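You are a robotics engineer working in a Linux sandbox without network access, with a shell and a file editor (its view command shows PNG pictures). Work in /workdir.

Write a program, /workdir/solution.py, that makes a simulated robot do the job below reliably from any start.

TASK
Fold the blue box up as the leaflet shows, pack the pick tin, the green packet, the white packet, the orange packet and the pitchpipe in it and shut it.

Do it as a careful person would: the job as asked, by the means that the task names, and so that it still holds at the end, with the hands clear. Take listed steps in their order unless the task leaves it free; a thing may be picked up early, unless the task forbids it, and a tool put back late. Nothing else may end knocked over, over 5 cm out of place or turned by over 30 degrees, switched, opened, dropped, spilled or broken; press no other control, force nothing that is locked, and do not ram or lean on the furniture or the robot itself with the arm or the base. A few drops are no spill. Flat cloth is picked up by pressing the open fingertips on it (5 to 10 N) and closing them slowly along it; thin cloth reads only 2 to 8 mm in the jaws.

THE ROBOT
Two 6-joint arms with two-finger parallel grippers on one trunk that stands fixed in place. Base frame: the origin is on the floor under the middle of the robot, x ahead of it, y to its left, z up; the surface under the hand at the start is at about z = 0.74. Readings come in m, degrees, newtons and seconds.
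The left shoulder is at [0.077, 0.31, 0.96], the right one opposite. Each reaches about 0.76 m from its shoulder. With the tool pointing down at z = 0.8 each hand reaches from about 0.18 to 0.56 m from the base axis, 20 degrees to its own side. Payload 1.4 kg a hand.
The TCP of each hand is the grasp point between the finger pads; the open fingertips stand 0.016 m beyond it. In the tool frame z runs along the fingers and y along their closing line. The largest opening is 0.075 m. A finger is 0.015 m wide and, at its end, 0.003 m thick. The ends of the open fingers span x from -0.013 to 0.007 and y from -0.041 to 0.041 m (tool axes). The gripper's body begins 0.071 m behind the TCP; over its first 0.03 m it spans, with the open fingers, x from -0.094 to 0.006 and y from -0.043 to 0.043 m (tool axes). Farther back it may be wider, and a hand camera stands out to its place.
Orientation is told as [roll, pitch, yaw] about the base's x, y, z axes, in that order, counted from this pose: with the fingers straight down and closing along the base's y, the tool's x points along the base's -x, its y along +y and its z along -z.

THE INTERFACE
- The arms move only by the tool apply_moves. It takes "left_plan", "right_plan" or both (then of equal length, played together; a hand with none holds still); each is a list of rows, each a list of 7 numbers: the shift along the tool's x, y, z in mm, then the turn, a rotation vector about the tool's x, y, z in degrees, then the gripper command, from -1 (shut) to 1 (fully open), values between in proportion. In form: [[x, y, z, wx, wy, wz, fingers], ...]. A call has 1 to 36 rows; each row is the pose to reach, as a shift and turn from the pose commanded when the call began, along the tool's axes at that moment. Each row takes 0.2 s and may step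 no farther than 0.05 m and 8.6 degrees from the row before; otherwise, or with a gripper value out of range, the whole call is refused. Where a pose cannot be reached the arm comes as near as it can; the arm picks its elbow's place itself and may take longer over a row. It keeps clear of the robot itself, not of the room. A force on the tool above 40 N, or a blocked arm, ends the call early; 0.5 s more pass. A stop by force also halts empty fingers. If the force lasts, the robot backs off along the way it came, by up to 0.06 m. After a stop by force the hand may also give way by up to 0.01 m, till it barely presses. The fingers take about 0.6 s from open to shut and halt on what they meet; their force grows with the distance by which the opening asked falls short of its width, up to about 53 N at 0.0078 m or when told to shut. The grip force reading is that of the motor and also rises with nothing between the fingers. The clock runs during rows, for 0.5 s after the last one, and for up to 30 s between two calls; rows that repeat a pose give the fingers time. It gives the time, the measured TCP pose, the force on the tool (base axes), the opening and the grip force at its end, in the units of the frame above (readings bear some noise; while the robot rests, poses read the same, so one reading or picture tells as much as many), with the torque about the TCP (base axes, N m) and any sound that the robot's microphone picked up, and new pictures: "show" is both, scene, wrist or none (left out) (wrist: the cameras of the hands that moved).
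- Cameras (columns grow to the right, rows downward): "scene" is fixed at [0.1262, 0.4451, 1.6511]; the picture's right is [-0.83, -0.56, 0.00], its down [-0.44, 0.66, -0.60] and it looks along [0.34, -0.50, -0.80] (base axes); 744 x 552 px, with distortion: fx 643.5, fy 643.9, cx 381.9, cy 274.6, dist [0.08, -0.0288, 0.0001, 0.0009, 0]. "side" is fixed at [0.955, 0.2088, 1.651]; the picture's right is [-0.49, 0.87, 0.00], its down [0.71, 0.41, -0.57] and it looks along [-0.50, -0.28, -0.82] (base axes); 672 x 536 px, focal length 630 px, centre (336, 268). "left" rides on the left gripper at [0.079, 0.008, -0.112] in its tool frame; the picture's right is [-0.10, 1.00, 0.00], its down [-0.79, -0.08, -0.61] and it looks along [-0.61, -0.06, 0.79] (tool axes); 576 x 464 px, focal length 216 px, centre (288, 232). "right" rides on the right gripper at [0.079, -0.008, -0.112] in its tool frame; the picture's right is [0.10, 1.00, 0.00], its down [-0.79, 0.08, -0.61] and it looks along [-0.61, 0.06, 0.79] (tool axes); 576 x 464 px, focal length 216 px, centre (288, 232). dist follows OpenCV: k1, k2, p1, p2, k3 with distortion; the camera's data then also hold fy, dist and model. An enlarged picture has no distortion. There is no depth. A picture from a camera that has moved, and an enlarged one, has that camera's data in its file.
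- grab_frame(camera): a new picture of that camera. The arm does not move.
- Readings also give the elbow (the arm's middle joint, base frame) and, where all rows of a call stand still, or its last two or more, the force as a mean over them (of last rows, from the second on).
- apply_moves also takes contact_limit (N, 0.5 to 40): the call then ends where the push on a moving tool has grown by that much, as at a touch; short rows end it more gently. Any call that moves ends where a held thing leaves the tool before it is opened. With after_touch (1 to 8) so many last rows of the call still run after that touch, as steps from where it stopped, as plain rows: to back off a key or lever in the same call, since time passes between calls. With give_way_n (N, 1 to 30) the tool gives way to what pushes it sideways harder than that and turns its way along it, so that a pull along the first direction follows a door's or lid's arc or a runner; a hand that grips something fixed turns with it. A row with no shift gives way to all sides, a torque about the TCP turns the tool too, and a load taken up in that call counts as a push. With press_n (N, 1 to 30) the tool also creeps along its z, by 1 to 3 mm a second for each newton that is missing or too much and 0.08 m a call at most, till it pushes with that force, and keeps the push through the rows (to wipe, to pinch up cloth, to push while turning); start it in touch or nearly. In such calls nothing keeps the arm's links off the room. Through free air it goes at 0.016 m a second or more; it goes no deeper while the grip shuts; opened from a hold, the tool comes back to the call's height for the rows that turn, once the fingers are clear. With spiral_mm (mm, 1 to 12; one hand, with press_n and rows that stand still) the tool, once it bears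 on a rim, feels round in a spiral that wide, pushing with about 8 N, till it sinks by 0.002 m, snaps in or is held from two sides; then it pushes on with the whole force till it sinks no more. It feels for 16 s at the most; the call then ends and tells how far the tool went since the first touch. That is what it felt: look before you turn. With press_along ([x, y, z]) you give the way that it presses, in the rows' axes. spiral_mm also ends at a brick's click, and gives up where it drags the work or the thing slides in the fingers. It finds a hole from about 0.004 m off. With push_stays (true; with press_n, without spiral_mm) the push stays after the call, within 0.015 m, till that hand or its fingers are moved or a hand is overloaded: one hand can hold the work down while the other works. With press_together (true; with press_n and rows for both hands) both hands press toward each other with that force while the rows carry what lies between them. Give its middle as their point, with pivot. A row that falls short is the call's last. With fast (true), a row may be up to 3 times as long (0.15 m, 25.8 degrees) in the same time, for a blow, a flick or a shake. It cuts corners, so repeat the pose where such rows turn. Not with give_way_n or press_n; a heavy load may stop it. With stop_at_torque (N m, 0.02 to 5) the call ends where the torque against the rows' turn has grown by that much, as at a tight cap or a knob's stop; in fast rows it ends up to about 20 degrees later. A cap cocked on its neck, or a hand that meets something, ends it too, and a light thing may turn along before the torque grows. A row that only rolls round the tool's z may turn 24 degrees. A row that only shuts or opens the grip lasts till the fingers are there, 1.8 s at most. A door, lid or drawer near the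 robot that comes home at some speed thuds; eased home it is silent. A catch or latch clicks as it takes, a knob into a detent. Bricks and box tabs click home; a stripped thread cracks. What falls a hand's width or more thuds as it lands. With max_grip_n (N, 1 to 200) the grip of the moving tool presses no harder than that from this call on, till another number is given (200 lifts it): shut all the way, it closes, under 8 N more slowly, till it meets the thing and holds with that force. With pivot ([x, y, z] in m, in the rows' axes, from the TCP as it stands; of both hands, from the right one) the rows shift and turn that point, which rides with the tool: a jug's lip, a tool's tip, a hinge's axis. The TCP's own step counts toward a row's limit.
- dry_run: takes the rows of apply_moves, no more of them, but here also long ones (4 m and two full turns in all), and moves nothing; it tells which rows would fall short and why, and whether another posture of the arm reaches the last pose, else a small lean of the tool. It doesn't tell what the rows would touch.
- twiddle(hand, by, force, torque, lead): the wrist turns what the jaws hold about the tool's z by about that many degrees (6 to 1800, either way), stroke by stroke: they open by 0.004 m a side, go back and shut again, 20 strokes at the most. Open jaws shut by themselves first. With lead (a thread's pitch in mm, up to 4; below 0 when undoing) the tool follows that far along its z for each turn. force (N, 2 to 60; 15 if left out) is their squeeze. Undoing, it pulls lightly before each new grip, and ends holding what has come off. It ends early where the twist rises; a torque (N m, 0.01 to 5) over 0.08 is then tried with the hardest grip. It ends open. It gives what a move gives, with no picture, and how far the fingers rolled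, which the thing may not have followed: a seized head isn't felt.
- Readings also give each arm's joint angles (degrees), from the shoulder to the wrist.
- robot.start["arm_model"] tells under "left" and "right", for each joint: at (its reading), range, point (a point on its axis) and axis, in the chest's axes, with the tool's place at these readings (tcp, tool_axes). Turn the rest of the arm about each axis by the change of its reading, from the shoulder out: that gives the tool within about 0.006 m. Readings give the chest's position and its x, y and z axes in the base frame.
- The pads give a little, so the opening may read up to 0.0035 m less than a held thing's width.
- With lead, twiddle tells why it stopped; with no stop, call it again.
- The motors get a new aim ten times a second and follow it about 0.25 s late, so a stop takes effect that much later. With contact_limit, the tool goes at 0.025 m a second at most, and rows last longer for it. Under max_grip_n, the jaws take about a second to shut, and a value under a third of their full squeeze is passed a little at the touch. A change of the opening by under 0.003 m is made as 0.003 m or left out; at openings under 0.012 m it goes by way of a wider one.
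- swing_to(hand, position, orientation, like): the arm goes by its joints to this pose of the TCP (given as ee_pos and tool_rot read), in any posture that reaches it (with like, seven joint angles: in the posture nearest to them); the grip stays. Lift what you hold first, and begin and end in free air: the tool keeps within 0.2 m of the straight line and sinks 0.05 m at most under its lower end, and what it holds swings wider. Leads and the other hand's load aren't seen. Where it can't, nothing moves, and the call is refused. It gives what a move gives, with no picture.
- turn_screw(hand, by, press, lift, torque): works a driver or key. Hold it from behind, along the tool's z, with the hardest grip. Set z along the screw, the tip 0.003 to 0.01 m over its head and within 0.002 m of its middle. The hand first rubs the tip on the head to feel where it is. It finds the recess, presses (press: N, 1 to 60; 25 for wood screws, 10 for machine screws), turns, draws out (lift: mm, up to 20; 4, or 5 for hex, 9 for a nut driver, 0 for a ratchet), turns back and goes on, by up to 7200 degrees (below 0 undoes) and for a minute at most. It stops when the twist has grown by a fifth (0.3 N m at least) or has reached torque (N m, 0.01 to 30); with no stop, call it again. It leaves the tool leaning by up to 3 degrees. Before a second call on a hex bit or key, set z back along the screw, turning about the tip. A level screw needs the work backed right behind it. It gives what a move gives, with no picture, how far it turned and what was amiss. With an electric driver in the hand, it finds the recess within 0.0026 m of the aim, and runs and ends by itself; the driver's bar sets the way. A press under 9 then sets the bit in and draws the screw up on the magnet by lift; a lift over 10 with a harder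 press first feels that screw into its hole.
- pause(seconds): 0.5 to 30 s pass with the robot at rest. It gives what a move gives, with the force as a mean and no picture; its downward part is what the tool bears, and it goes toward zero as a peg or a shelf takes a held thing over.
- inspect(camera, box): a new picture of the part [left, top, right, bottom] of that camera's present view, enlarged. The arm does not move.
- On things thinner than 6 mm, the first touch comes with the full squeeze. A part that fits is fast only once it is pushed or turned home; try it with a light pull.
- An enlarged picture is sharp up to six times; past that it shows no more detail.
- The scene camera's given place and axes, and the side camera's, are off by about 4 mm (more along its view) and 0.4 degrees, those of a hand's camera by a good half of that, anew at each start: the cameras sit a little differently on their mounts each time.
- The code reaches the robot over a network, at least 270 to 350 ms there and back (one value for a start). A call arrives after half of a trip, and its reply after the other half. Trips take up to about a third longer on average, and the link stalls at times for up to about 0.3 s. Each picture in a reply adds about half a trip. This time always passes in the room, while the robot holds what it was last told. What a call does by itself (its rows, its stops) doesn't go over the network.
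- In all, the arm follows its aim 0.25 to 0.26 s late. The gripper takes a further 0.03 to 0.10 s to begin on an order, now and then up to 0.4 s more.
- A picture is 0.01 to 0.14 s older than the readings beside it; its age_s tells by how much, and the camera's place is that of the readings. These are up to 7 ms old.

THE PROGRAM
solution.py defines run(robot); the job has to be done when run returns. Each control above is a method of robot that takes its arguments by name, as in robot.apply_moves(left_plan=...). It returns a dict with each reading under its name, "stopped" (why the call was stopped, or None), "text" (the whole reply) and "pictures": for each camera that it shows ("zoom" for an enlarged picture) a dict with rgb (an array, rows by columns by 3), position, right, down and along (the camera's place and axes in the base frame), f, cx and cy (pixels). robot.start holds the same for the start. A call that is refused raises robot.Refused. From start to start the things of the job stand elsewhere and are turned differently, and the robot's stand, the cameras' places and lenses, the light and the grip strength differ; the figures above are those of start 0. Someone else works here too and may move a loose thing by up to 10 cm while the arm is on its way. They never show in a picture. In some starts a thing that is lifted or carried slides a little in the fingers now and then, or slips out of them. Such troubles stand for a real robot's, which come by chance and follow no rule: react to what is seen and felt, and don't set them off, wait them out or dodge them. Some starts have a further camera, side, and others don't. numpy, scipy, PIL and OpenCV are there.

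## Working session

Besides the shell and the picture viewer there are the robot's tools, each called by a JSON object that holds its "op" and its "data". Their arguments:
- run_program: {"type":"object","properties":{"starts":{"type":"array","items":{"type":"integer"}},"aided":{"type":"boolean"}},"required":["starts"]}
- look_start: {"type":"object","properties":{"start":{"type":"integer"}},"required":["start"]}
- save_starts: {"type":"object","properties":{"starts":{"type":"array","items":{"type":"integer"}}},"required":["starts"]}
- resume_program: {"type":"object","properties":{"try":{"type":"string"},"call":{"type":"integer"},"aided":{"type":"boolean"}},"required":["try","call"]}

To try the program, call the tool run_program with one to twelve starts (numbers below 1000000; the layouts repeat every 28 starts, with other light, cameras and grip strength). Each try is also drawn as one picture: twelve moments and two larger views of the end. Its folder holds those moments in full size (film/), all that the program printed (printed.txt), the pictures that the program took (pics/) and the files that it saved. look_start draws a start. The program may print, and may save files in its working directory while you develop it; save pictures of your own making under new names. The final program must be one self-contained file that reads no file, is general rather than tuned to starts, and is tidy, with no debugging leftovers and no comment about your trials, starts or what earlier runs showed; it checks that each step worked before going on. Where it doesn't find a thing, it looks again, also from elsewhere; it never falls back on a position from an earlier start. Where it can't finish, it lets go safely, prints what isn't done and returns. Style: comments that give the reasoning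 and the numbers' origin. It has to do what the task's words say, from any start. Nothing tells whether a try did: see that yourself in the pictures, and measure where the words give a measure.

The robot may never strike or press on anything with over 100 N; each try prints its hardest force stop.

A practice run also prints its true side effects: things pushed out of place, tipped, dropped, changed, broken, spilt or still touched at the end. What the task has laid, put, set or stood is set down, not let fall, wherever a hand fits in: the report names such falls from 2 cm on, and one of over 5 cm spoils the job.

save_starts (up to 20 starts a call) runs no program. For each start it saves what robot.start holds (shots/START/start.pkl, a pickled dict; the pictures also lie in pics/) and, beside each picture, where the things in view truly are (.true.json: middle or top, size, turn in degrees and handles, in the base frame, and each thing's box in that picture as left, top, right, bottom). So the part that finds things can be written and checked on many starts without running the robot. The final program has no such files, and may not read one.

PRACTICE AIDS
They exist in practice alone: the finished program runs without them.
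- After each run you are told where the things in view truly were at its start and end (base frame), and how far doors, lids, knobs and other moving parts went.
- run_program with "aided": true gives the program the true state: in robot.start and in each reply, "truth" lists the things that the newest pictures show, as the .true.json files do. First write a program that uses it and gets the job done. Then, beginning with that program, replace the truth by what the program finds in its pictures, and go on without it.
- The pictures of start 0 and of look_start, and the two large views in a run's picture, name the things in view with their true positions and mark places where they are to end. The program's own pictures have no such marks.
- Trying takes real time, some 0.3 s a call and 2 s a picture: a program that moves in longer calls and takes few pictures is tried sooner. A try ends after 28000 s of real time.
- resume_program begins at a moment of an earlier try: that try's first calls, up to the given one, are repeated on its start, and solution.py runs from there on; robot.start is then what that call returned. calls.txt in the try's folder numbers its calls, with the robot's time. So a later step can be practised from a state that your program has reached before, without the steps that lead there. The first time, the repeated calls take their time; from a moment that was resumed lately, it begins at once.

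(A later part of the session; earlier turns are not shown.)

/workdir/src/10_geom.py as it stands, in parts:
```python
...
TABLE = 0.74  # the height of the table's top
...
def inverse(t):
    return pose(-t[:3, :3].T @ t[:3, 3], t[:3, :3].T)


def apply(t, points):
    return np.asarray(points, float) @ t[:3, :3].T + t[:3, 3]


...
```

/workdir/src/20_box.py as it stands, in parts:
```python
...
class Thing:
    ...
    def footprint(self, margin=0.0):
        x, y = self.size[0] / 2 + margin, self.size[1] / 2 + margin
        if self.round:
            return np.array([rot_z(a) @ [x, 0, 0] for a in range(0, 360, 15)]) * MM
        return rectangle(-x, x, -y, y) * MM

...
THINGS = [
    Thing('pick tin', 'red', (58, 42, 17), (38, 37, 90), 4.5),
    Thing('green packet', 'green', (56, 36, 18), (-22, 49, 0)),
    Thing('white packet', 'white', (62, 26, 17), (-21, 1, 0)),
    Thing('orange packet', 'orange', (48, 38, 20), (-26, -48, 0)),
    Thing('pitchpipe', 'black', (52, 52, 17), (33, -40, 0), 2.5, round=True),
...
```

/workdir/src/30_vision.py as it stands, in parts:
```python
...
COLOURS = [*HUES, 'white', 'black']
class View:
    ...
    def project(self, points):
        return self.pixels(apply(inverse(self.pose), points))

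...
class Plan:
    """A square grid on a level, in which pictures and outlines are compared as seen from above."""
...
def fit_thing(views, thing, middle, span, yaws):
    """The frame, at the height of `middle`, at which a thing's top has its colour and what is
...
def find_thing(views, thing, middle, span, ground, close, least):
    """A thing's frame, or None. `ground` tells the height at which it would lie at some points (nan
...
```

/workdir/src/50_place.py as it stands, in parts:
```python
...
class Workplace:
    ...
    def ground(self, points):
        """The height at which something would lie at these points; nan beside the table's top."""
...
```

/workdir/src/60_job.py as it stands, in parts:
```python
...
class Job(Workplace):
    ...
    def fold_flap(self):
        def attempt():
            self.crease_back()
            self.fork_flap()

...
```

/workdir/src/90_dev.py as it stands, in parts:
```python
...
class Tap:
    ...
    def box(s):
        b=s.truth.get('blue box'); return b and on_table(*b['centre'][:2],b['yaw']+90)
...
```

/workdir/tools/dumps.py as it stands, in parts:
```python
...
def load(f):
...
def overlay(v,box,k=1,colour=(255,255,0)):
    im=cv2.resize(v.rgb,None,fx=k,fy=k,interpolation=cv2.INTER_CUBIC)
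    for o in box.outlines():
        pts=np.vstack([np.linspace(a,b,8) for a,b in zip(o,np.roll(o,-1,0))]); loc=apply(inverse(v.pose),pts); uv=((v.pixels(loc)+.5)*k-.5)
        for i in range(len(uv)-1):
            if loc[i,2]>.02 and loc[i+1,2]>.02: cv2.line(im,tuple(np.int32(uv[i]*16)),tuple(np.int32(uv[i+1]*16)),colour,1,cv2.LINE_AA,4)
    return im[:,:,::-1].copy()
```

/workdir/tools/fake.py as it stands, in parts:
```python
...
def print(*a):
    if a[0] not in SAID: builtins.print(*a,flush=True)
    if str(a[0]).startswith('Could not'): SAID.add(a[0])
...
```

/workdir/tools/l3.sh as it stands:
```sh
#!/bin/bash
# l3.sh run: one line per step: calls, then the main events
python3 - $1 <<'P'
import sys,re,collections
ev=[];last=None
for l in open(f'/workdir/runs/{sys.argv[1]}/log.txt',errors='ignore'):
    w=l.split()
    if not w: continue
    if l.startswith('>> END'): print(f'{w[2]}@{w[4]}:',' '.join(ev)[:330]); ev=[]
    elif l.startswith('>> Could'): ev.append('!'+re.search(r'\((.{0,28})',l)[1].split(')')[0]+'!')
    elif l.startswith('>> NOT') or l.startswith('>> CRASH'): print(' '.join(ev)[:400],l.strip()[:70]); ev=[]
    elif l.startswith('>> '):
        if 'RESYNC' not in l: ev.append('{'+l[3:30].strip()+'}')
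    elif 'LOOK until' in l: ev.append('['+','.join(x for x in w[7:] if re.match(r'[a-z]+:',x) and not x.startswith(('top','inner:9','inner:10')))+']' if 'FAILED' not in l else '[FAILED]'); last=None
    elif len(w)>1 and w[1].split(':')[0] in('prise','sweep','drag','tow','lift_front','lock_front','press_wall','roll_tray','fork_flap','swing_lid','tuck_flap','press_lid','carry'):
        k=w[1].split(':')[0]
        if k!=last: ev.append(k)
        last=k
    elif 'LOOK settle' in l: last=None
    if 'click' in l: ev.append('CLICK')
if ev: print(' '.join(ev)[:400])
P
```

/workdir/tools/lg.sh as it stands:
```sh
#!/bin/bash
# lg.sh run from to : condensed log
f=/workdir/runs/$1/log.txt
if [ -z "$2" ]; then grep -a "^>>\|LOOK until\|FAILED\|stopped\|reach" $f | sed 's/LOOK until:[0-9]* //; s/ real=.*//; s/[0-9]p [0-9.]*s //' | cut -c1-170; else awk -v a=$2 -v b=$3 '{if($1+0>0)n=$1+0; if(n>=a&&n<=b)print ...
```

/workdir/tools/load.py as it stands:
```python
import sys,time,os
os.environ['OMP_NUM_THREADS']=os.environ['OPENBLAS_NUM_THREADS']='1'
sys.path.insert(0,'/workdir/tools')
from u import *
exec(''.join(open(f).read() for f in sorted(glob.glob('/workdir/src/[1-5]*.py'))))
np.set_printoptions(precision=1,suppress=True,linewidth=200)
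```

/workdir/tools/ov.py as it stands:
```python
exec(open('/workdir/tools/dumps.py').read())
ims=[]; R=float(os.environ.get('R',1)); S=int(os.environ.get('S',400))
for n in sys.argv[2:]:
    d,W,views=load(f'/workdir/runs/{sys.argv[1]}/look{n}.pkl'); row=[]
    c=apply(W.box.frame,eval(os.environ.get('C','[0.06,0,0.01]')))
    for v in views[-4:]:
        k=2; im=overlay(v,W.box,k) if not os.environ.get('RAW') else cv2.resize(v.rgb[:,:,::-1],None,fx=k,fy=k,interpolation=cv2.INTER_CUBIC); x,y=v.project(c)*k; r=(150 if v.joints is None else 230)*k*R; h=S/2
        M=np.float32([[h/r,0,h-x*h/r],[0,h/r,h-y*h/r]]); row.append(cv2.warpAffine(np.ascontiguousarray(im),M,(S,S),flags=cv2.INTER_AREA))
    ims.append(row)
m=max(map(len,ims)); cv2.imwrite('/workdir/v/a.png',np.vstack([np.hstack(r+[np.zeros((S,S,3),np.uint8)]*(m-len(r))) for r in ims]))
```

```bash
cd /workdir; for n in 29 53 34 47; do echo == $n; grep -a "fork_flap\|END crease_back" runs/089_start$n/log.txt | sed -E 's/ box\([^ ]*//; s/fork_flap//' | cut -c1-140; done
```

```text
== 29
>> END crease_back call 232 t=397 real=644 cpu=22
233 :1836 
234 :1836 l(-25,22,85)w60F(-2,3,0) 
238 LOOK :1836 4p 0.4s 819/773 e(0,1)0.1 s(1,-1)-0
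239 :1838 l(-25,19,21)w60F(-1,0,2) 
240 :1838 l(-30,20,2)w60F(0,2,24) 
241 :1842 r(224,-36,104)w72F(-7,-2,0) 
242 :1843 l(-30,20,2)w60F(1,1,24) r(225,-33,104)w56F(9,2,2) flap:6 
243 :1844 l(-30,20,2)w60F(1,2,25) r(252,-33,51)w44F(7,1,0) flap:46 lid:2 
244 :1846 l(-30,20,2)w60F(0,2,23) r(254,-34,40)w8F(-2,-1,2) flap:81 lid:-0 
245 :1847 l(-30,20,2)w60F(1,2,24) r(229,-35,124)w50F(5,3,0) flap:44 back:8 
246 :1849 l(-25,81,77)w60F(4,-4,0) 
== 53
>> END crease_back call 222 t=430 real=705 cpu=19
223 :1836 l(-27,21,82)w60F(-4,5,0) 
226 LOOK :1836 3p 0.3s 597/570 e(-5,6)1.1 s(4,-0)-0
227 :1838 l(-27,21,17)w60F(-3,3,2) 
228 :1838 l(-33,22,1)w59F(1,2,28) 
229 :1842 r(230,-36,97)w72F(-2,-1,1) 
230 :1843 l(-33,22,1)w59F(2,2,27) r(233,-32,97)w57F(8,2,2) flap:7 
231 :1844 l(-33,22,1)w59F(0,3,28) r(252,-33,49)w47F(8,1,0) flap:44 lid:2 
232 :1846 l(-33,22,1)w59F(0,3,27) r(253,-34,41)w8F(-2,-3,2) flap:83 lid:-0 
233 :1847 l(-33,21,1)w59F(0,3,27) r(228,-35,123)w50F(5,3,-1) flap:45 
234 :1849 l(-26,82,74)w60F(4,-5,0) 
== 34
>> END crease_back call 220 t=404 real=638 cpu=26
221 :1836 l(-27,22,84)w60F(-3,4,0) lid:-0 
224 LOOK :1836 3p 0.3s 676/586 e(3,-2)0.9 s(2,-0)0
225 :1838 l(-28,21,20)w60F(0,-1,1) 
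226 :1838 l(-32,22,2)w60F(0,3,26) 
227 :1842 r(225,-34,105)w72F(-2,-1,2) 
228 :1843 l(-32,22,2)w60F(0,3,25) r(224,-32,104)w56F(-3,-3,1) flap:6 
229 :1844 l(-32,22,2)w60F(1,4,26) r(249,-31,50)w44F(6,1,0) flap:50 lid:2 
230 :1846 l(-32,22,2)w60F(0,2,26) r(250,-33,38)w8F(-3,-1,2) flap:87 lid:-0 
231 :1847 l(-32,22,2)w60F(1,2,27) r(228,-35,125)w50F(7,2,-1) flap:47 
232 :1849 l(-26,81,77)w60F(3,-4,0) 
== 47
>> END crease_back call 203 t=395 real=628 cpu=18
204 :1836 l(-27,21,83)w60F(-3,5,0) 
207 LOOK :1836 3p 0.3s 609/553 e(-2,-2)-0.3 s(2,-0)0
208 :1838 l(-26,20,20)w60F(-1,1,3) 
209 :1838 l(-30,21,2)w59F(2,2,26) 
210 :1842 r(222,-34,108)w72F(-1,0,2) 
211 :1843 l(-30,21,2)w59F(1,2,26) r(222,-31,106)w56F(4,0,2) flap:6 
212 :1844 l(-30,21,2)w59F(0,4,25) r(249,-31,50)w43F(6,1,2) flap:55 lid:2 
213 :1846 l(-28,19,6)w60F(2,-2,7) r(247,-33,35)w8F(0,1,0) flap:97 lid:-0 stopped in row 7 (right hand): the held thing left the tool; the co
214 :1846 l(-31,22,-1)w59F(0,3,28) r(247,-33,35)w8F(2,0,1) 
215 :1847 l(-31,22,-1)w59F(0,3,29) r(228,-36,122)w50F(4,1,-2) flap:54 
216 :1849 l(-27,82,74)w60F(4,-4,-1) 
```

```bash
cd /workdir; tools/lg.sh 089_start53 402 430 200 | cut -c1-170; R=0.8 S=380 C="[0.03,0,0.07]" RAW=1 python3 tools/ov.py 089_start53 384 392 412
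```

```text
402 swing_lid:1962 l(-69,56,80)w0F(-2,3,1) box(-2,5,1)0/0 
405 LOOK swing_lid:1962 3p 0.3s 755/668 e(-3,6)0.1 s(-5,-9)2 inner:95(87) rfe:81(90)
406 swing_lid:1963 l(-67,55,52)w0F(-1,2,6) box(-4,6,1)1/0 
407 swing_lid:1966 l(-67,55,52)w0F(0,1,6) box(-4,6,1)1/0 flap:33 
408 swing_lid:1967 l(-77,123,77)w0F(1,-3,-2) box(-5,7,1)1/0 
409 swing_lid:1968 r(-59,-31,111)w0F(2,2,0) box(-5,7,1)1/0 
412 LOOK swing_lid:1969 3p 1.6s 662/591 e(-4,6)1.1 s(-7,-7)2 inner:95(87) back:52(51) lid:53(53) flap:32(33)
>> Could not shut the lid (the lid has not come along); looking again.
413 let_go:1145 l(-76,122,76)w16F(0,-1,-1) box(-4,6,1)1/0 
414 let_go:1145 r(-57,-33,111)w16F(1,2,-1) box(-4,6,1)1/0 
415 rise:1020 box(-4,6,1)1/0 
418 LOOK until:1159 3p 10.4s 665/611 e(-5,6)1.2 s(-6,-8)2 back:52(51) lid:53(53) flap:32(33)
419 swing_lid:1962 l(-69,56,81)w0F(-2,3,2) box(-5,6,1)1/0 
422 LOOK swing_lid:1962 3p 0.3s 752/667 e(-4,6)1.1 s(-7,-8)2 inner:94(87) rfe:78(90)
423 swing_lid:1963 l(-67,54,52)w0F(0,0,8) box(-4,6,1)1/0 
424 swing_lid:1966 r(-53,-31,123)w0F(4,2,0) box(-4,6,1)1/0 
425 swing_lid:1967 l(-77,124,77)w0F(1,-3,-2) box(-4,6,1)1/0 
426 swing_lid:1968 r(-59,-30,112)w0F(1,0,0) box(-4,6,1)1/0 
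429 LOOK swing_lid:1969 3p 1.5s 665/593 e(-3,6)1.0 s(-7,-7)2 inner:95(87) back:52(51) lid:53(53) flap:32(33)
>> Could not shut the lid (the lid has not come along); looking again.
430 let_go:1145 l(-77,123,76)w16F(0,0,-2) box(-3,6,1)1/0 
```

View /workdir/v/a.png

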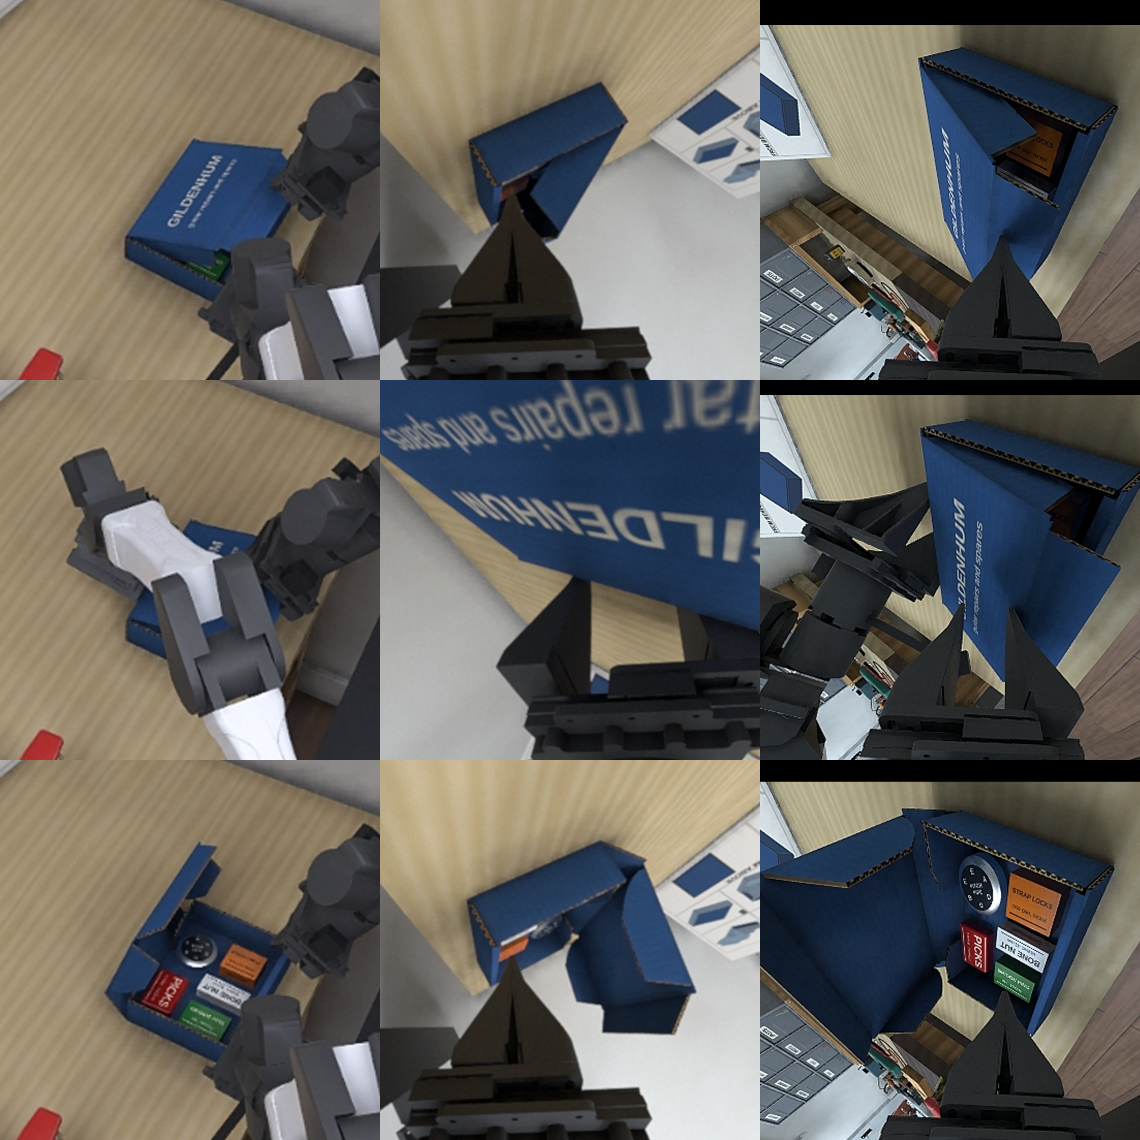

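```bash
cd /workdir; for n in 41 45 46 51 54 55; do echo == $n; grep -a SURVEY runs/089_start$n/log.txt | cut -c1-150;  tools/l3.sh 089_start$n | cut -c1-260; done
```

```text
== 41
SURVEY table [ 260. -533.] 1.0 box [ 427.9 -216.5] -11 bias [-12.7  -7.1] pick :(4,3)1 green:(4,3)2 white:(4,-1)6 orang:(-3,2)2 pitch:(-3,-2)0 off {'l
survey@24: {NOSIDE}
lay_out@79: carry drag drag drag []
raise_sides@125: prise [ls:19(18)] sweep [ls:87(87),lfe:-30(-30),lbe:-30(-30)] prise [rs:15(16)] sweep [rs:83(84),rfe:-14(-14),rbe:-15(-14)]
turn_ears@181: [ls:80(80),lfe:91(92)] [ls:88(88),lbe:93(92)] [rs:79(79),rfe:88(89)] [rs:84(85),rbe:93(92)]
lift_front lock_front [front:-2(0),inner:2(0),ls:88(88),rs:83(83)] lift_front lock_front [front:-2(0),inner:3(0),ls:88(88),rs:82(81)] lift_front lock_front [front:-2(0),inner:2(0),ls:88(88),rs:81(81)] lift_front lock_front [front:-2(0),inner:2(0),ls:88(88),rs:
== 45
SURVEY table [ 168. -443.] -0.5 box [415.4 -93.7] 7 bias [19.7  7.2] pick :(-5,3)0 green:(-5,-1)-1 white:(-3,4)0 orang:(6,1)5 pitch:(6,-1)0 off {'left
survey@31: {NOSIDE}
lay_out@31: 
raise_sides@90: carry prise [ls:20(19)] sweep [ls:83(84),lfe:-12(-12),lbe:-13(-12)] prise [rs:16(17)] sweep [rs:83(84),rfe:-12(-12),rbe:-12(-12)]
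turn_ears@155: tow [ls:78(78),lfe:92(92)] [ls:84(84),lbe:93(92)] [rs:80(79),rfe:90(91)] [rs:84(84),rbe:92(91)]
build_front@178: lift_front lock_front CLICK [front:89(90),ls:89(89),rs:89(88),rfe:84(91)]
crease_back@189: roll_tray [floor:-0(0),back:36(36),rfe:84(91)]
fold_flap@245: carry fork_flap [back:8(36),flap:39(39),rfe:84(91)] roll_tray [floor:-0(0),back:36(36),rfe:84(91)] fork_flap [back:9(36),flap:54(54),rfe:84(91)]
fold_wings@269: sweep [lw:91(92),rfe:84(91)] sweep [rfe:84(91),rw:92(93)]
carry [rfe:84(91)] carry [rfe:84(91)] carry [rfe:84(91)] [rfe:84(91)] [rfe:84(91)] [rfe:84(91)] [rfe:84(91)] [rfe:84(91)] [rfe:84(91)] [rfe:84(91)] [rfe:84(91)] [rfe:84(91)] [rfe:84(91)] [rfe:84(91)] [rfe:84(91)] [rfe:84(91)] [rfe:84(91)] [rfe:84(91)] [rfe:84(
== 46
SURVEY table [110.  80.] -45.0 box [430.1 -62.7] -35 bias [-2.  -4.2] pick :(1,2)1 green:-- white:(2,-1)4 orang:-- pitch:-- off {'left': ([0., 0., 0.,
{NOSIDE} >> NOT DONE survey: the box is not to be seen as it should be
== 51
SURVEY table [ 274. -440.] 0.0 box [398.1 -63.7] -19 bias [12.8  8.4] pick :(-1,5)2 green:(-1,0)-2 white:(-1,0)2 orang:(4,-1)-1 pitch:(2,-1)0 off {'le
survey@34: 
lay_out@68: drag drag []
raise_sides@138: prise !stopped in row 2 (right hand! [ls:0(0)] prise [ls:9(7)] sweep [ls:83(84),lfe:-11(-12),lbe:-12(-12)] prise [rs:10(11)] sweep [rs:83(84),rfe:-13(-13),rbe:-15(-13)]
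turn_ears@202: [ls:79(80),lfe:90(90)] [ls:83(84),lbe:89(89)] [rs:79(79),rfe:88(89)] [rs:84(84),rbe:92(91)]
build_front@227: lift_front lock_front CLICK [front:88(91),ls:88(89),rs:89(88)]
crease_back@240: roll_tray [floor:0(0),back:37(37)]
fold_flap@257: fork_flap [back:8(8),flap:51(51)]
fold_wings@313: sweep [lw:1(0)] sweep [lw:49(49)] sweep [lw:95(96)] sweep [rw:87(88)]
carry !stopped in row 7 (left hand! {refound 24 green:(-8,-0)-1} [] carry !stopped in row 6 (left hand! [] carry [] carry [] carry [] carry [] carry [] [] carry [] carry [] carry [] carry [] carry [] carry [] carry [] carry [] carry [] carry [] carry [] carry 
== 54
SURVEY table [ 280. -490.] -0.5 box [410.6 -89.5] -17 bias [4.2 8.2] pick :(-4,-0)-3 green:(-0,4)-4 white:(-3,5)1 orang:(7,-1)-3 pitch:(5,2)0 off {'le
survey@30: {NOSIDE}
lay_out@72: carry drag drag []
raise_sides@129: prise [ls:15(14)] sweep [ls:84(85),lfe:-16(-16),lbe:-16(-16)] prise [rs:8(9)] prise [rs:15(17)] sweep [rs:83(84),rfe:-12(-12),rbe:-13(-12)]
turn_ears@185: [ls:78(78),lfe:91(91)] [ls:85(85),lbe:94(94)] [rs:79(79),rfe:88(88)] [rs:84(84),rbe:93(91)]
build_front@208: lift_front lock_front CLICK [front:89(90),ls:89(89),rs:90(88)]
crease_back@219: roll_tray [floor:0(0),back:38(38),ls:95(89)]
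fold_flap@234: fork_flap [back:9(38),flap:56(56)]
fold_wings@271: sweep [lw:20(20)] sweep [lw:99(99)] sweep {refound 66 pitch:(7,2)0} [rw:90(91)]
pack@422: carry [lbe:102(94)] carry [] carry [] carry [] carry !out of reach! [] carry [] carry [] carry [] carry [] carry []
shut@450: swing_lid tuck_flap press_lid [back:87(88),lid:93(94),flap:70(86)]
travel_alone@451: 
== 55
SURVEY table [ 187. -529.] 0.5 box [ 334.  -166.2] -20 bias [ 6.  -1.9] pick :(2,-1)-1 green:(2,3)-2 white:(1,1)1 orang:(-3,-0)-2 pitch:(0,-3)0 off {'
survey@30: {NOSIDE}
lay_out@110: drag drag drag drag drag drag []
raise_sides@167: prise [ls:1(0)] prise [ls:21(19)] sweep [ls:84(85),lfe:-14(-14),lbe:-15(-14)] prise [rs:15(15)] sweep [rs:83(84),rfe:-11(-12),rbe:-13(-12)]
turn_ears@223: [ls:80(79),lfe:91(90)] [ls:85(85),lbe:94(93)] [rs:78(79),rfe:90(91)] [rs:84(84),rbe:95(94)]
build_front@246: lift_front lock_front CLICK [front:89(90),ls:89(89),rs:90(90)]
crease_back@257: roll_tray [floor:0(0),back:34(35)]
fold_flap@272: fork_flap [back:9(35),flap:44(44)]
fold_wings@309: sweep [lw:16(16)] sweep [lw:98(99)] sweep [rw:88(89)]
pack@442: carry [] carry [] carry [] carry [] carry [] carry [] carry !out of reach! [] carry [] carry [] carry []
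shut@470: swing_lid tuck_flap press_lid [back:87(87),lid:93(94),flap:70(86)]
travel_alone@471: 
```

```bash
cd /workdir; echo == 41; tools/lg.sh 089_start41 182 203 200 | cut -c1-190; echo == 45; tools/lg.sh 089_start45 270 345 200 | grep -a "LOCATE\|LOOK until\|>>" | head -14| cut -c1-160; grep -a -c . runs/089_start45/log.txt; tail -5 runs/089_start45/log.txt | cut -c1-200
```

```text
== 41
182 roll_front:1697 l(9,88,71)w34F(0,0,1) r(-177,-46,100)w0F(-1,-2,0) box(-1,3,2)-0/0 
185 LOOK roll_front:1697 3p 0.2s 720/669 e(-0,3)-0.4 s(0,-18)-3
186 roll_front:1699 l(4,89,15)w34F(-6,5,0) box(-0,3,2)-0/0 
187 roll_front:1700 l(5,87,6)w2F(-2,3,8) r(-177,-45,101)w0F(-2,-1,0) box(-0,3,1)-0/0 ls:90 
188 lift_front:1738 l(7,87,9)w2F(-3,2,1) r(-186,-44,7)w0F(0,-1,1) box(1,0,3)-0/1 
189 lift_front:1739 l(8,86,10)w2F(-4,2,1) r(-167,-45,8)w0F(2,1,-1) box(2,-1,4)-0/1 ls:88 
190 lift_front:1740 l(6,85,4)w2F(2,0,20) r(-164,-45,10)w0F(-1,-1,0) box(2,0,2)-0/0 
191 lift_front:1741 r(-117,-45,77)w0F(-2,-1,0) box(2,0,1)-0/0 
192 lift_front:1746 r(-69,-51,17)w30F(-4,-1,1) box(2,0,1)-0/0 
193 lock_front:1755 r(-62,-51,8)w28F(-3,-1,0) box(2,0,1)-0/0 
194 lock_front:1756 r(-68,-50,10)w15F(3,0,-1) box(2,0,1)-0/0 
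195 lock_front:1759 l(6,86,4)w2F(-1,1,19) r(-66,-49,12)w3F(0,-1,0) box(1,0,2)-0/0 rfe:91 ls:89 
196 lock_front:1765 l(-67,48,57)w0F(5,-3,-2) box(1,-1,2)-0/0 
197 lock_front:1766 l(-66,50,42)w0F(0,-1,22) r(-66,-49,12)w3F(0,1,0) box(1,1,2)-1/0 ls:92 
198 lock_front:1767 l(-66,50,42)w0F(0,-1,22) r(-69,-51,12)w20F(0,0,-1) box(1,1,1)-1/0 rfe:89 rs:83 
199 lock_front:1769 r(-70,-68,81)w40F(0,0,-2) box(1,1,1)-1/0 
200 lock_front:1770 l(-64,86,94)w0F(5,-3,-3) r(-70,-68,81)w40F(1,-1,-1) box(1,1,2)-1/0 ls:88 
203 LOOK until:1159 3p 1.1s 794/749 e(-0,3)-1.0 s(1,-20)-3 front:-2(0) inner:2(0) ls:88(88) rs:83(83)
== 45
>> 274 RESYNC left confirm_aim:1034
280 LOCATE carry:1351 7p pick :(-7,3)-5 moved 80
283 LOOK until:1159 3p 0.3s 476/438 e(-3,3)0.8 s(-3,-2)-1 rfe:84(91)
286 LOCATE carry:1351 2p pick :(-7,3)-5 moved 0
296 LOCATE carry:1371 2p pick :(-2,-1)1 moved 6
298 LOOK until:1159 2p 0.2s 336/311 e(-4,3)0.8 s(-1,-2)-1 rfe:84(91)
301 LOCATE carry:1351 2p pick :(-4,1)-5 moved 3
312 LOCATE carry:1371 2p pick :(-23,21)1 moved 26
314 LOOK until:1159 2p 0.2s 328/302 e(-4,5)0.8 s(-2,-4)-1 rfe:84(91)
316 LOOK until:1159 2p 0.2s 325/300 e(-4,5)0.8 s(-2,-4)-1 rfe:84(91)
318 LOOK until:1159 2p 0.2s 326/300 e(-4,5)0.9 s(-2,-4)-1 rfe:84(91)
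320 LOOK until:1159 2p 0.2s 329/303 e(-4,5)0.9 s(-2,-4)-1 rfe:84(91)
322 LOOK until:1159 2p 0.2s 328/303 e(-4,5)0.9 s(-1,-4)-1 rfe:84(91)
324 LOOK until:1159 2p 0.2s 328/304 e(-4,5)0.9 s(-1,-4)-1 rfe:84(91)
254
348 LOOK until:1159 2p 0.2s 321/299 e(-5,6)0.9 s(-1,-5)-1 rfe:84(91)
>> NOT DONE pack: could not pack all five things
349 let_go:1145 l(34,5,86)w75F(-1,0,0) box(-5,6,1)1/0 
350 let_go:1145 box(-5,6,1)1/0 
351 rise:1020 l(30,8,111)w75F(1,0,-3) box(-5,6,1)1/0 
```

```bash
cd /workdir; for d in runs/08[5-9]_start*; do echo -n "$(basename $d): "; grep -a -m2 "lift_front:17[0-9][0-9]\|lift_front:1[0-9][0-9][0-9]" $d/log.txt | head -2 | sed -E 's/.*l\(([^)]*)\)w[0-9]*F\(([^)]*)\).* r\(([^)]*)\).*box[^\/]*\/([0-9]*).*/l\1 F\2 r\3 T\4/' | tr '\n' '|' | cut -c1-110; echo; done 2>/dev/null | tail -28; R=0.7 S=380 C="[0.0,0,0.02]" RAW=1 python3 tools/ov.py 089_start45 296 312
```

```text
087_start5: l6,85,9 F-4,4,0 r-186,-44,6 T3|169 lift_front:1743 r(-173,-46,7)w0F(1,1,-2) box(2,0,7)0/3 |

088_start5: l7,86,10 F-5,5,1 r-186,-44,7 T4|169 lift_front:1739 r(-173,-46,7)w0F(0,1,-3) box(2,0,7)0/4 |

089_start29: l7,86,9 F-6,5,0 r-185,-45,6 T4|204 lift_front:1739 r(-173,-47,6)w0F(-1,-2,0) box(2,-0,6)-0/3 |

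089_start34: l7,86,9 F-6,3,3 r-185,-44,8 T4|195 lift_front:1739 r(-174,-47,6)w0F(1,1,0) box(8,-0,6)2/3 |

089_start41: l7,87,9 F-3,2,1 r-186,-44,7 T1|l8,86,10 F-4,2,1 r-167,-45,8 T1|

089_start43: l7,85,9 F-7,5,1 r-186,-44,6 T3|213 lift_front:1739 r(-174,-47,5)w0F(1,3,-1) box(3,1,6)3/3 |

089_start45: l7,87,9 F-7,4,2 r-186,-44,6 T4|163 lift_front:1739 r(-174,-47,6)w0F(0,1,0) box(2,2,6)2/3 |

089_start46: 
089_start47: l8,86,9 F-6,4,1 r-185,-45,6 T4|177 lift_front:1739 r(-172,-47,7)w0F(1,1,-2) box(2,-2,6)1/3 |

089_start51: l8,86,9 F-6,3,0 r-184,-46,6 T3|211 lift_front:1739 r(-174,-48,5)w0F(1,3,-1) box(3,-3,6)1/3 |

089_start52: l6,87,10 F-4,5,0 r-187,-44,6 T3|192 lift_front:1739 r(-171,-46,7)w0F(0,1,0) box(-2,-5,8)-1/3 |

089_start53: l7,86,9 F2,-3,1 r-186,-44,6 T3|196 lift_front:1739 r(-172,-47,7)w0F(0,0,1) box(-1,5,6)1/3 |

089_start54: l7,86,9 F-7,5,1 r-185,-46,6 T4|193 lift_front:1739 r(-170,-45,8)w0F(-1,0,0) box(4,-1,6)1/3 |

089_start55: l8,85,9 F-8,5,1 r-188,-46,6 T2|231 lift_front:1739 r(-174,-45,7)w0F(2,0,0) box(-2,-5,5)0/1 |
```

View /workdir/v/a.png

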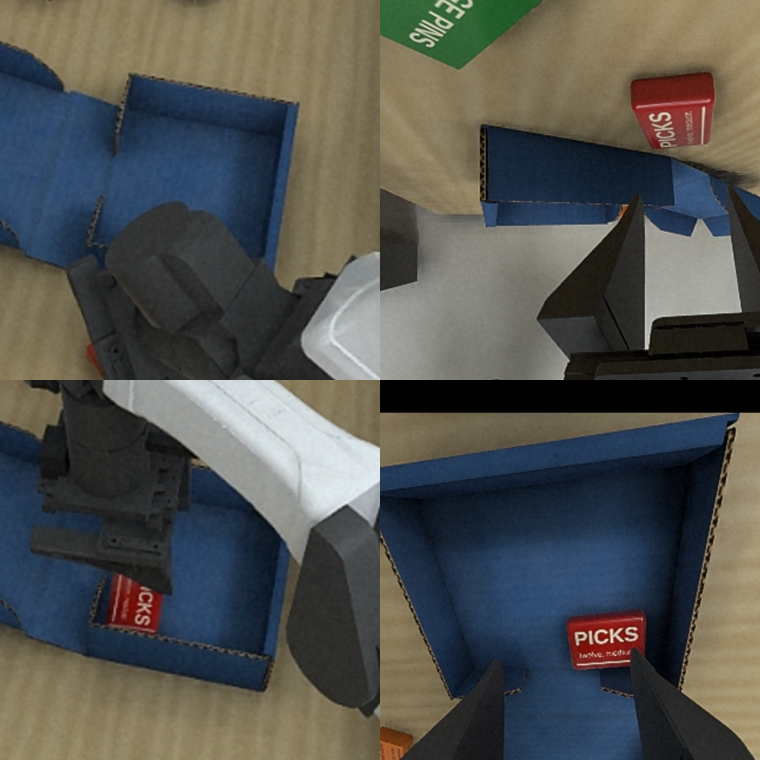

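```bash
cd /workdir; sed -n 110,155p src/20_box.py; grep -n "^def \|^class \|    def " src/30_vision.py | tr '\n' ';' | cut -c1-2500
```

```text
    def poses(self):
        return {name: self.frame @ t for name, t in panel_poses(self.angles).items()}

    def outlines(self):
        return [apply(t, np.insert(PANELS[name].outline, 2, CARD / 2 * MM, axis=1))
                for name, t in self.poses().items()]

    def blocks(self):
        return [(t, [*PANELS[name].outline.min(0), 0], [*PANELS[name].outline.max(0), CARD * MM])
                for name, t in self.poses().items()]


# --------------------------------------------------------------------------- the things to pack

@dataclasses.dataclass(frozen=True)
class Thing:
    """Sizes in mm. Its frame lies under its middle, with x along its longer side."""
    name: str
    colour: str
    size: tuple
    slot: tuple  # its place on the box's floor: x, y and turn
    bevel: float = 0.0  # with rounded edges, its outline is that of a thing this much lower
    round: bool = False

    def footprint(self, margin=0.0):
        x, y = self.size[0] / 2 + margin, self.size[1] / 2 + margin
        if self.round:
            return np.array([rot_z(a) @ [x, 0, 0] for a in range(0, 360, 15)]) * MM
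        return rectangle(-x, x, -y, y) * MM

    def block(self, frame):
        x, y, z = np.array(self.size) * MM
        return frame, [-x / 2, -y / 2, 0], [x / 2, y / 2, z]


# The part of the floor (mm, low and high corner) that the flap, the wings and the ears leave free.
FREE_FLOOR = np.array([(-58.5, -76.5), (66.5, 76.5)])
# The slots make two rows. They leave 6 mm or more between the things and to that part's edge, and
# 17 mm for the fingers.
THINGS = [
    Thing('pick tin', 'red', (58, 42, 17), (38, 37, 90), 4.5),
    Thing('green packet', 'green', (56, 36, 18), (-22, 49, 0)),
    Thing('white packet', 'white', (62, 26, 17), (-21, 1, 0)),
    Thing('orange packet', 'orange', (48, 38, 20), (-26, -48, 0)),
    Thing('pitchpipe', 'black', (52, 52, 17), (33, -40, 0), 2.5, round=True),
]
14:class View:;17:    def __init__(self, picture, camera):;45:    def shows(self, *colours):;49:    def pixels(self, local):;61:    def project(self, points):;64:    def rays(self, pixels):;72:    def shadow(self, points, level):;77:    def within(self, pixels, margin):;82:def sample(image, pixels):;90:class Plan:;93:    def __init__(self, middle, half, cell, level=TABLE):;98:    def points(self):;103:    def picture(self, view, image):;106:    def draw(self, outlines):;113:    def mean(self, within, without=()):;119:def match(views, image, stencil, size, middle, span, cell, yaws, level=TABLE):;139:def find_table(views):;141:    def stencil(plan, view, frame):;142:        def bands(near, far):;147:    def image(view):  # the blank may overhang the edge, so blue tells nothing;155:def find_box(views, box, span, turn):;157:    def stencil(plan, view, frame):;160:    def image(view):  # an arm may hide part of it, so grey tells nothing;169:def fit_thing(views, thing, middle, span, yaws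):;174:    def stencil(plan, view, frame):;175:        def outline(margin, *heights):;181:    def image(view):  # the print is grey, or blurs into other hues, so it is closed over;190:def find_thing(views, thing, middle, span, ground, close, least):;218:def first_hit(to_camera, rays):;234:def visible_rims(view, poses, only):;261:def find_rims(view, pixels, normals, reach):;282:def agreement(views, box, only=tuple(PANELS)):;292:def creased(box, name, angle):;297:def open_cells(view, box, moving):;310:def seek_creases(views, box, ranges):;313:    def merit(box, panels):;331:class Eyes:;334:    def __init__(self, robot, hands):;339:    def forget(self):;348:    def learn(self, change, covariance):;355:    def feel(self, hand, height):;365:    def views(self, hands):;368:    def view(self, camera):;376:    def place(self, view, mount=0.0, offset=0.0):;387:    def fit(self, views, box, play, reaches, learn=False):;406:        def value(key):;409:        def moved():;431:                def by_turns(points, axes):;434:                def by_motion(t):;464:    def track(self, views, box, ranges):;
```

```bash
cd /workdir; sed -n 14,48p src/30_vision.py; sed -n 88,216p src/30_vision.py; cat tools/dumps.py
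```

```text
class View:
    """A picture with its camera. `pose` has the picture's right, down and along as its axes."""

    def __init__(self, picture, camera):
        self.camera = camera
        axes = np.array([picture['right'], picture['down'], picture['along']]).T
        self.pose = pose(picture['position'], Rotation.from_matrix(axes).as_matrix())
        self.seat, self.joints = self.pose, None  # for a hand's camera: on the tool, and the arm's
        self.focal = np.array([picture['f'], picture.get('fy', picture['f'])])
        # The given centre counts from the picture's corner, array indices from a pixel's middle.
        self.centre = np.array([picture['cx'], picture['cy']]) - 0.5
        self.dist = np.array(picture.get('dist', np.zeros(5)), float)

        smooth = cv2.GaussianBlur(np.asarray(picture['rgb'], np.float32), (0, 0), 0.7)
        logs = np.log(smooth + 4)
        hue, light = logs[..., [0, 2]] - logs[..., [1]], logs[..., 1]
        woody = np.all(np.abs(hue - WOOD) < (0.13, 0.14), -1) & (light > 3.5)
        enough = woody.mean() > 0.01
        hue -= np.median(hue[woody], 0) if enough else WOOD
        wood = np.median(light[woody]) if enough else 4.9
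        light = light - wood
        # In parts of the wood's brightness: the card has 0.3 to 0.45 in the light, 0.15 in shade.
        self.blueness = (smooth[..., 2] - smooth[..., 0]) / math.exp(wood)
        self.label = np.uint8(np.argmin([((hue - h) ** 2).sum(-1) for h in np.float32(list(HUES.values()))], 0))
        grey = self.label == COLOURS.index('grey')
        self.label[grey & (light > -0.25)] = COLOURS.index('white')
        self.label[grey & (light < -0.35)] = COLOURS.index('black')
        # The arms are grey, black and white; thin grey lines are only blue and wood blurred.
        square = np.ones((5, 5), np.uint8)
        self.hidden = cv2.dilate(cv2.morphologyEx(np.uint8(grey) * 255, cv2.MORPH_OPEN, square), square)

    def shows(self, *colours):
        """1 where the picture has one of these colours, else 0."""
        return np.float32([name in colours for name in COLOURS])[self.label]

# --------------------------------------------------------------------------- seen from above

class Plan:
    """A square grid on a level, in which pictures and outlines are compared as seen from above."""

    def __init__(self, middle, half, cell, level=TABLE):
        self.middle, self.cell, self.half = np.array(middle[:2]), cell, round(half / cell)
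        self.level = level

    def points(self):
        steps = np.arange(-self.half, self.half + 1) * self.cell
        x, y = np.meshgrid(steps + self.middle[0], steps + self.middle[1])
        return np.stack([x, y, np.full_like(x, self.level)], -1)

    def picture(self, view, image):
        return sample(image, view.project(self.points))

    def draw(self, outlines):
        canvas = np.zeros((2 * self.half + 1,) * 2, np.uint8)
        for outline in outlines:
            corners = ((outline[:, :2] - self.middle) / self.cell + self.half) * 16
            cv2.fillPoly(canvas, [np.round(corners).astype(np.int32)], 255, cv2.LINE_AA, 4)
        return canvas.astype(np.float32) / 255

    def mean(self, within, without=()):
        """Weights that give a picture's mean within some outlines, but not within others."""
        area = np.maximum(self.draw(within) - self.draw(without), 0)
        return area / area.sum()


def match(views, image, stencil, size, middle, span, cell, yaws, level=TABLE):
    """The frame, within `span` of `middle`, at which a shape of this size fits the views best.

    Also gives its score in each view. The scores are cubed before they are summed, so that
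    views in which something stands in the way count for little."""
    small, shifts = Plan(middle, size, cell, level), Plan(middle, span, cell, level)
    large = Plan(middle, (small.half + shifts.half) * cell, cell, level)
    maps = [(view, large.picture(view, image(view))) for view in views]
    best = -1.0, 0.0, on_table(*middle[:2])
    for yaw in yaws:
        frame = on_table(*middle[:2], yaw)
        scores = np.array([cv2.matchTemplate(seen, stencil(small, view, frame), cv2.TM_CCORR)
                           for view, seen in maps])
        total = (np.maximum(scores, 0) ** 3).sum(0)
        at = np.unravel_index(total.argmax(), total.shape)
        if total[at] > best[0]:
            best = total[at], scores[:, at[0], at[1]], on_table(*shifts.points[at][:2], yaw)
    return best[2], best[1]


def find_table(views):
    """The frame at the table's front right corner: wood within its two edges, none outside."""
    def stencil(plan, view, frame):
        def bands(near, far):
            return [apply(frame, rectangle(near, far, near, 0.62)),
                    apply(frame, rectangle(near, 0.48, near, far))]
        return plan.mean(bands(0, 0.04)) - plan.mean(bands(-0.04, 0.04), bands(0, 0.04))

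    def image(view):  # the blank may overhang the edge, so blue tells nothing
        return view.shows('wood') + 0.5 * view.shows('blue')

    frame, _ = match(views, image, stencil, 0.66, (0.45, -0.35), 0.4, 0.01, range(-60, 61, 3))
    yaws = heading(frame) + np.arange(-3, 3.1, 0.5)
    return match(views, image, stencil, 0.66, frame[:3, 3], 0.03, 0.003, yaws)[0]


def find_box(views, box, span, turn):
    """The box, folded as it is, moved to where its outline covers most blue and least else."""
    def stencil(plan, view, frame):
        return plan.mean([view.shadow(o, TABLE) for o in Box(frame, box.angles).outlines()])

    def image(view):  # an arm may hide part of it, so grey tells nothing
        return 2 * view.shows('blue') + view.shows(*GREYS) - 1

    yaws = heading(box.frame) + np.arange(-turn, turn + 0.1, 3)
    frame, _ = match(views, image, stencil, 0.33, box.frame[:3, 3], span, 0.006, yaws)
    yaws = heading(frame) + np.arange(-3, 3.1, 1)
    return Box(match(views, image, stencil, 0.33, frame[:3, 3], 0.015, 0.003, yaws)[0], box.angles)


def fit_thing(views, thing, middle, span, yaws):
    """The frame, at the height of `middle`, at which a thing's top has its colour and what is
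    around it has not; and its score in each view. Its sides may be in the shade and don't count."""
    base, top = middle[2], middle[2] + (thing.size[2] - thing.bevel) * MM

    def stencil(plan, view, frame):
        def outline(margin, *heights):
            foot = apply(frame, thing.footprint(margin))[:, :2]
            corners = np.vstack([np.insert(foot, 2, z, axis=1) for z in heights])
            return [cv2.convexHull(np.float32(view.shadow(corners, top)[:, :2]))[:, 0]]
        return plan.mean(outline(0, top)) - plan.mean(outline(6, base, top), outline(0, base, top))

    def image(view):  # the print is grey, or blurs into other hues, so it is closed over
        square = np.ones((5, 5) if view.joints is None else (9, 9))
        return np.maximum(view.shows(*GREYS), cv2.morphologyEx(view.shows(thing.colour), cv2.MORPH_CLOSE, square))

    frame, scores = match(views, image, stencil, 0.07, middle, span, 0.002, [0] if thing.round else yaws, top)
    frame[2, 3] = base
    return frame, scores


def find_thing(views, thing, middle, span, ground, close, least):
    """A thing's frame, or None. `ground` tells the height at which it would lie at some points (nan
    where it can't). It has to score `least`: with `close`, in the view of a hand's camera."""
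    plan = Plan(middle, span, 0.004, TABLE + 0.012)
    spot = Plan(middle, 0.055, 0.004)
    ring = np.linalg.norm(spot.points[..., :2] - spot.middle, axis=-1)
    core, around = ring < 0.015, (ring > 0.038) & (ring < 0.052)
    weights = np.float32(core / core.sum() - around / around.sum())
    scores = np.array([cv2.filter2D(plan.picture(view, view.shows(thing.colour)), -1, weights)
                       for view in views])
    heights = ground(plan.points)
    total = (np.maximum(scores - 0.15, 0) ** 2).sum(0) * np.isfinite(heights)
    found = []
    for _ in range(5 if span > 0.2 else 3):
        at = np.unravel_index(total.argmax(), total.shape)
        if total[at] < 0.05:
            break
        best = [views[i] for i in np.argsort(-scores[:, at[0], at[1]])[:4]]
        frame, fits = fit_thing(best, thing, [*plan.points[at][:2], heights[at]], 0.02, range(0, 180, 6))
        score = max(fit * (view.joints is not None or not close) for view, fit in zip(best, fits))
        if score > least:
            found.append((score ** 3 * total[at], frame))
        total[np.linalg.norm(plan.points - plan.points[at], axis=-1) < 0.04] = 0
    return max(found, key=lambda pair: pair[0])[1] if found else None


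# --------------------------------------------------------------------------- the box's rims
exec(open('/workdir/tools/load.py').read().replace('[1-5]','[1-6]'))
class Stub:
    def __init__(s,d):
        s.start={**d['pics'][0][1],**d['model']}; s.start['pictures']={c:0 for c in d['mount']}
def load(f):
    d=pickle.load(open(f,'rb')); R=Stub(d); W=Job(R); views=[]
    for k in W.eyes.errors: W.eyes.errors[k]+=d['offset'][k[0]] if isinstance(k,tuple) else d['mount'][k]
    if 'cov' in d: W.eyes.covariance=d['cov']
    for c,r in d['pics']:
        p=dict(r['pictures'][c]); p['rgb']=cv2.imdecode(p['rgb'],1); W.hands.reply=r
        R.grab_frame=lambda camera:{'pictures':{c:p}}
        v=W.eyes.view(c); v.rgb=p['rgb']; views.append(v)
    W.box=Box(*d['result']); W.table=d.get('table')
    return d,W,views
def overlay(v,box,k=1,colour=(255,255,0)):
    im=cv2.resize(v.rgb,None,fx=k,fy=k,interpolation=cv2.INTER_CUBIC)
    for o in box.outlines():
        pts=np.vstack([np.linspace(a,b,8) for a,b in zip(o,np.roll(o,-1,0))]); loc=apply(inverse(v.pose),pts); uv=((v.pixels(loc)+.5)*k-.5)
        for i in range(len(uv)-1):
            if loc[i,2]>.02 and loc[i+1,2]>.02: cv2.line(im,tuple(np.int32(uv[i]*16)),tuple(np.int32(uv[i+1]*16)),colour,1,cv2.LINE_AA,4)
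    return im[:,:,::-1].copy()
```

```bash
cd /workdir; cat > /tmp/t1.py <<'E'
exec(open('/workdir/tools/dumps.py').read())
d,W,views=load('/workdir/runs/089_start45/look312.pkl'); th=THINGS[0]; old=d['old']; B=inverse(W.box.frame)
print('old',apply(B,old[:3,3])*1000,'truth',apply(B,d['truth']['pick tin']['centre'])*1000,d['truth']['pick tin'])
for span in(0.01,0.15):
    f=find_thing(views,th,old[:3,3],span,W.ground,True,0.55); print(span,None if f is None else apply(B,f[:3,3])*1000)
f,s=fit_thing(views,th,old[:3,3],0.02,range(0,180,6)); print(apply(B,f[:3,3])*1000,s)
p=Plan(old[:3,3],0.01,0.004,TABLE+.012); print(W.ground(p.points)*1000-740)
E
python3 /tmp/t1.py; tools/lg.sh 089_start45 300 312 200 | cut -c1-150;  R=0.5 S=380 C="[0.03,0.03,0.02]" python3 tools/ov.py 089_start45 312
```

```text
old [38. 37.  3.] truth [54.7 48.6 11. ] {'name': 'pick tin', 'centre': [0.408, -0.049, 0.751], 'size': [0.058, 0.042, 0.017], 'yaw': 89.0, 'tilt': 0, 'foot_top_z': [0.743, 0.76]}
0.01 None
0.15 [59.5 23.1  3. ]
[59.5 23.1  3. ] [0.1 0.7]
[[3. 3. 3. 3. 3.]
 [3. 3. 3. 3. 3.]
 [3. 3. 3. 3. 3.]
 [3. 3. 3. 3. 3.]
 [3. 3. 3. 3. 3.]]
301 LOCATE carry:1351 2p pick :(-4,1)-5 moved 3
302 carry:1356 l(17,168,47)w75F(-3,3,2) box(-4,3,1)1/0 
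303 carry:1357 l(18,167,7)w75F(-1,0,1) box(-4,3,1)1/0 
304 carry:1358 l(18,168,6)w58F(3,-2,3) box(-4,3,1)1/0 
305 carry:1363 l(16,167,60)w58F(1,0,-3) box(-4,3,1)1/0 
306 carry:1364 l(39,37,66)w58F(-1,0,0) box(-4,3,1)1/0 
307 carry:1366 l(37,37,10)w58F(1,-1,4) box(-4,3,1)1/0 
308 carry:1369 l(38,37,9)w66F(1,-2,0) box(-4,3,1)1/0 
309 carry:1370 l(37,36,79)w66F(3,-2,-1) box(-4,3,1)1/0 
310 look_in:1303 l(31,5,89)w75F(-3,2,0) box(-4,3,1)1/0 
312 LOCATE carry:1371 2p pick :(-23,21)1 moved 26
```

```bash
cd /workdir; cat >> /tmp/t1.py <<'E'
v=views[-1]; im=overlay(v,W.box,2)
for fr,c in((old,(0,255,0)),(f,(0,0,255))):
    uv=v.project(apply(fr,th.footprint()+[0,0,.0125]))*2; cv2.polylines(im,[np.int32(uv)],True,c,1)
lab=np.uint8([[200,160,100],[0,0,255],[255,0,0],[0,255,0],[0,128,255],[128,128,128],[255,255,255],[0,0,0],[255,0,255]]*2)[v.label]
print(COLOURS)
cv2.imwrite('/workdir/v/a.png',np.hstack([im[100:700,250:900],cv2.resize(lab,None,fx=2,fy=2,interpolation=0)[100:700,250:900]]))
E
python3 /tmp/t1.py | tail -1; sed -n 1,13p src/30_vision.py
```

```text
['wood', 'planks', 'grey', 'blue', 'red', 'green', 'orange', 'white', 'black']


# --------------------------------------------------------------------------- pictures

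# Hues as (log(red / green), log(blue / green)), counted from that of the table's wood in the same
# picture, which takes out each camera's cast. They are medians over many pictures.
WOOD = (0.14, -0.29)
HUES = {'wood': (0, 0), 'planks': (0.13, 0.19), 'grey': (-0.125, 0.26), 'blue': (-0.53, 0.65),
        'red': (0.75, 0.17), 'green': (-0.58, -0.19), 'orange': (0.48, -0.57)}
GREYS = ('grey', 'white', 'black')
COLOURS = [*HUES, 'white', 'black']
```

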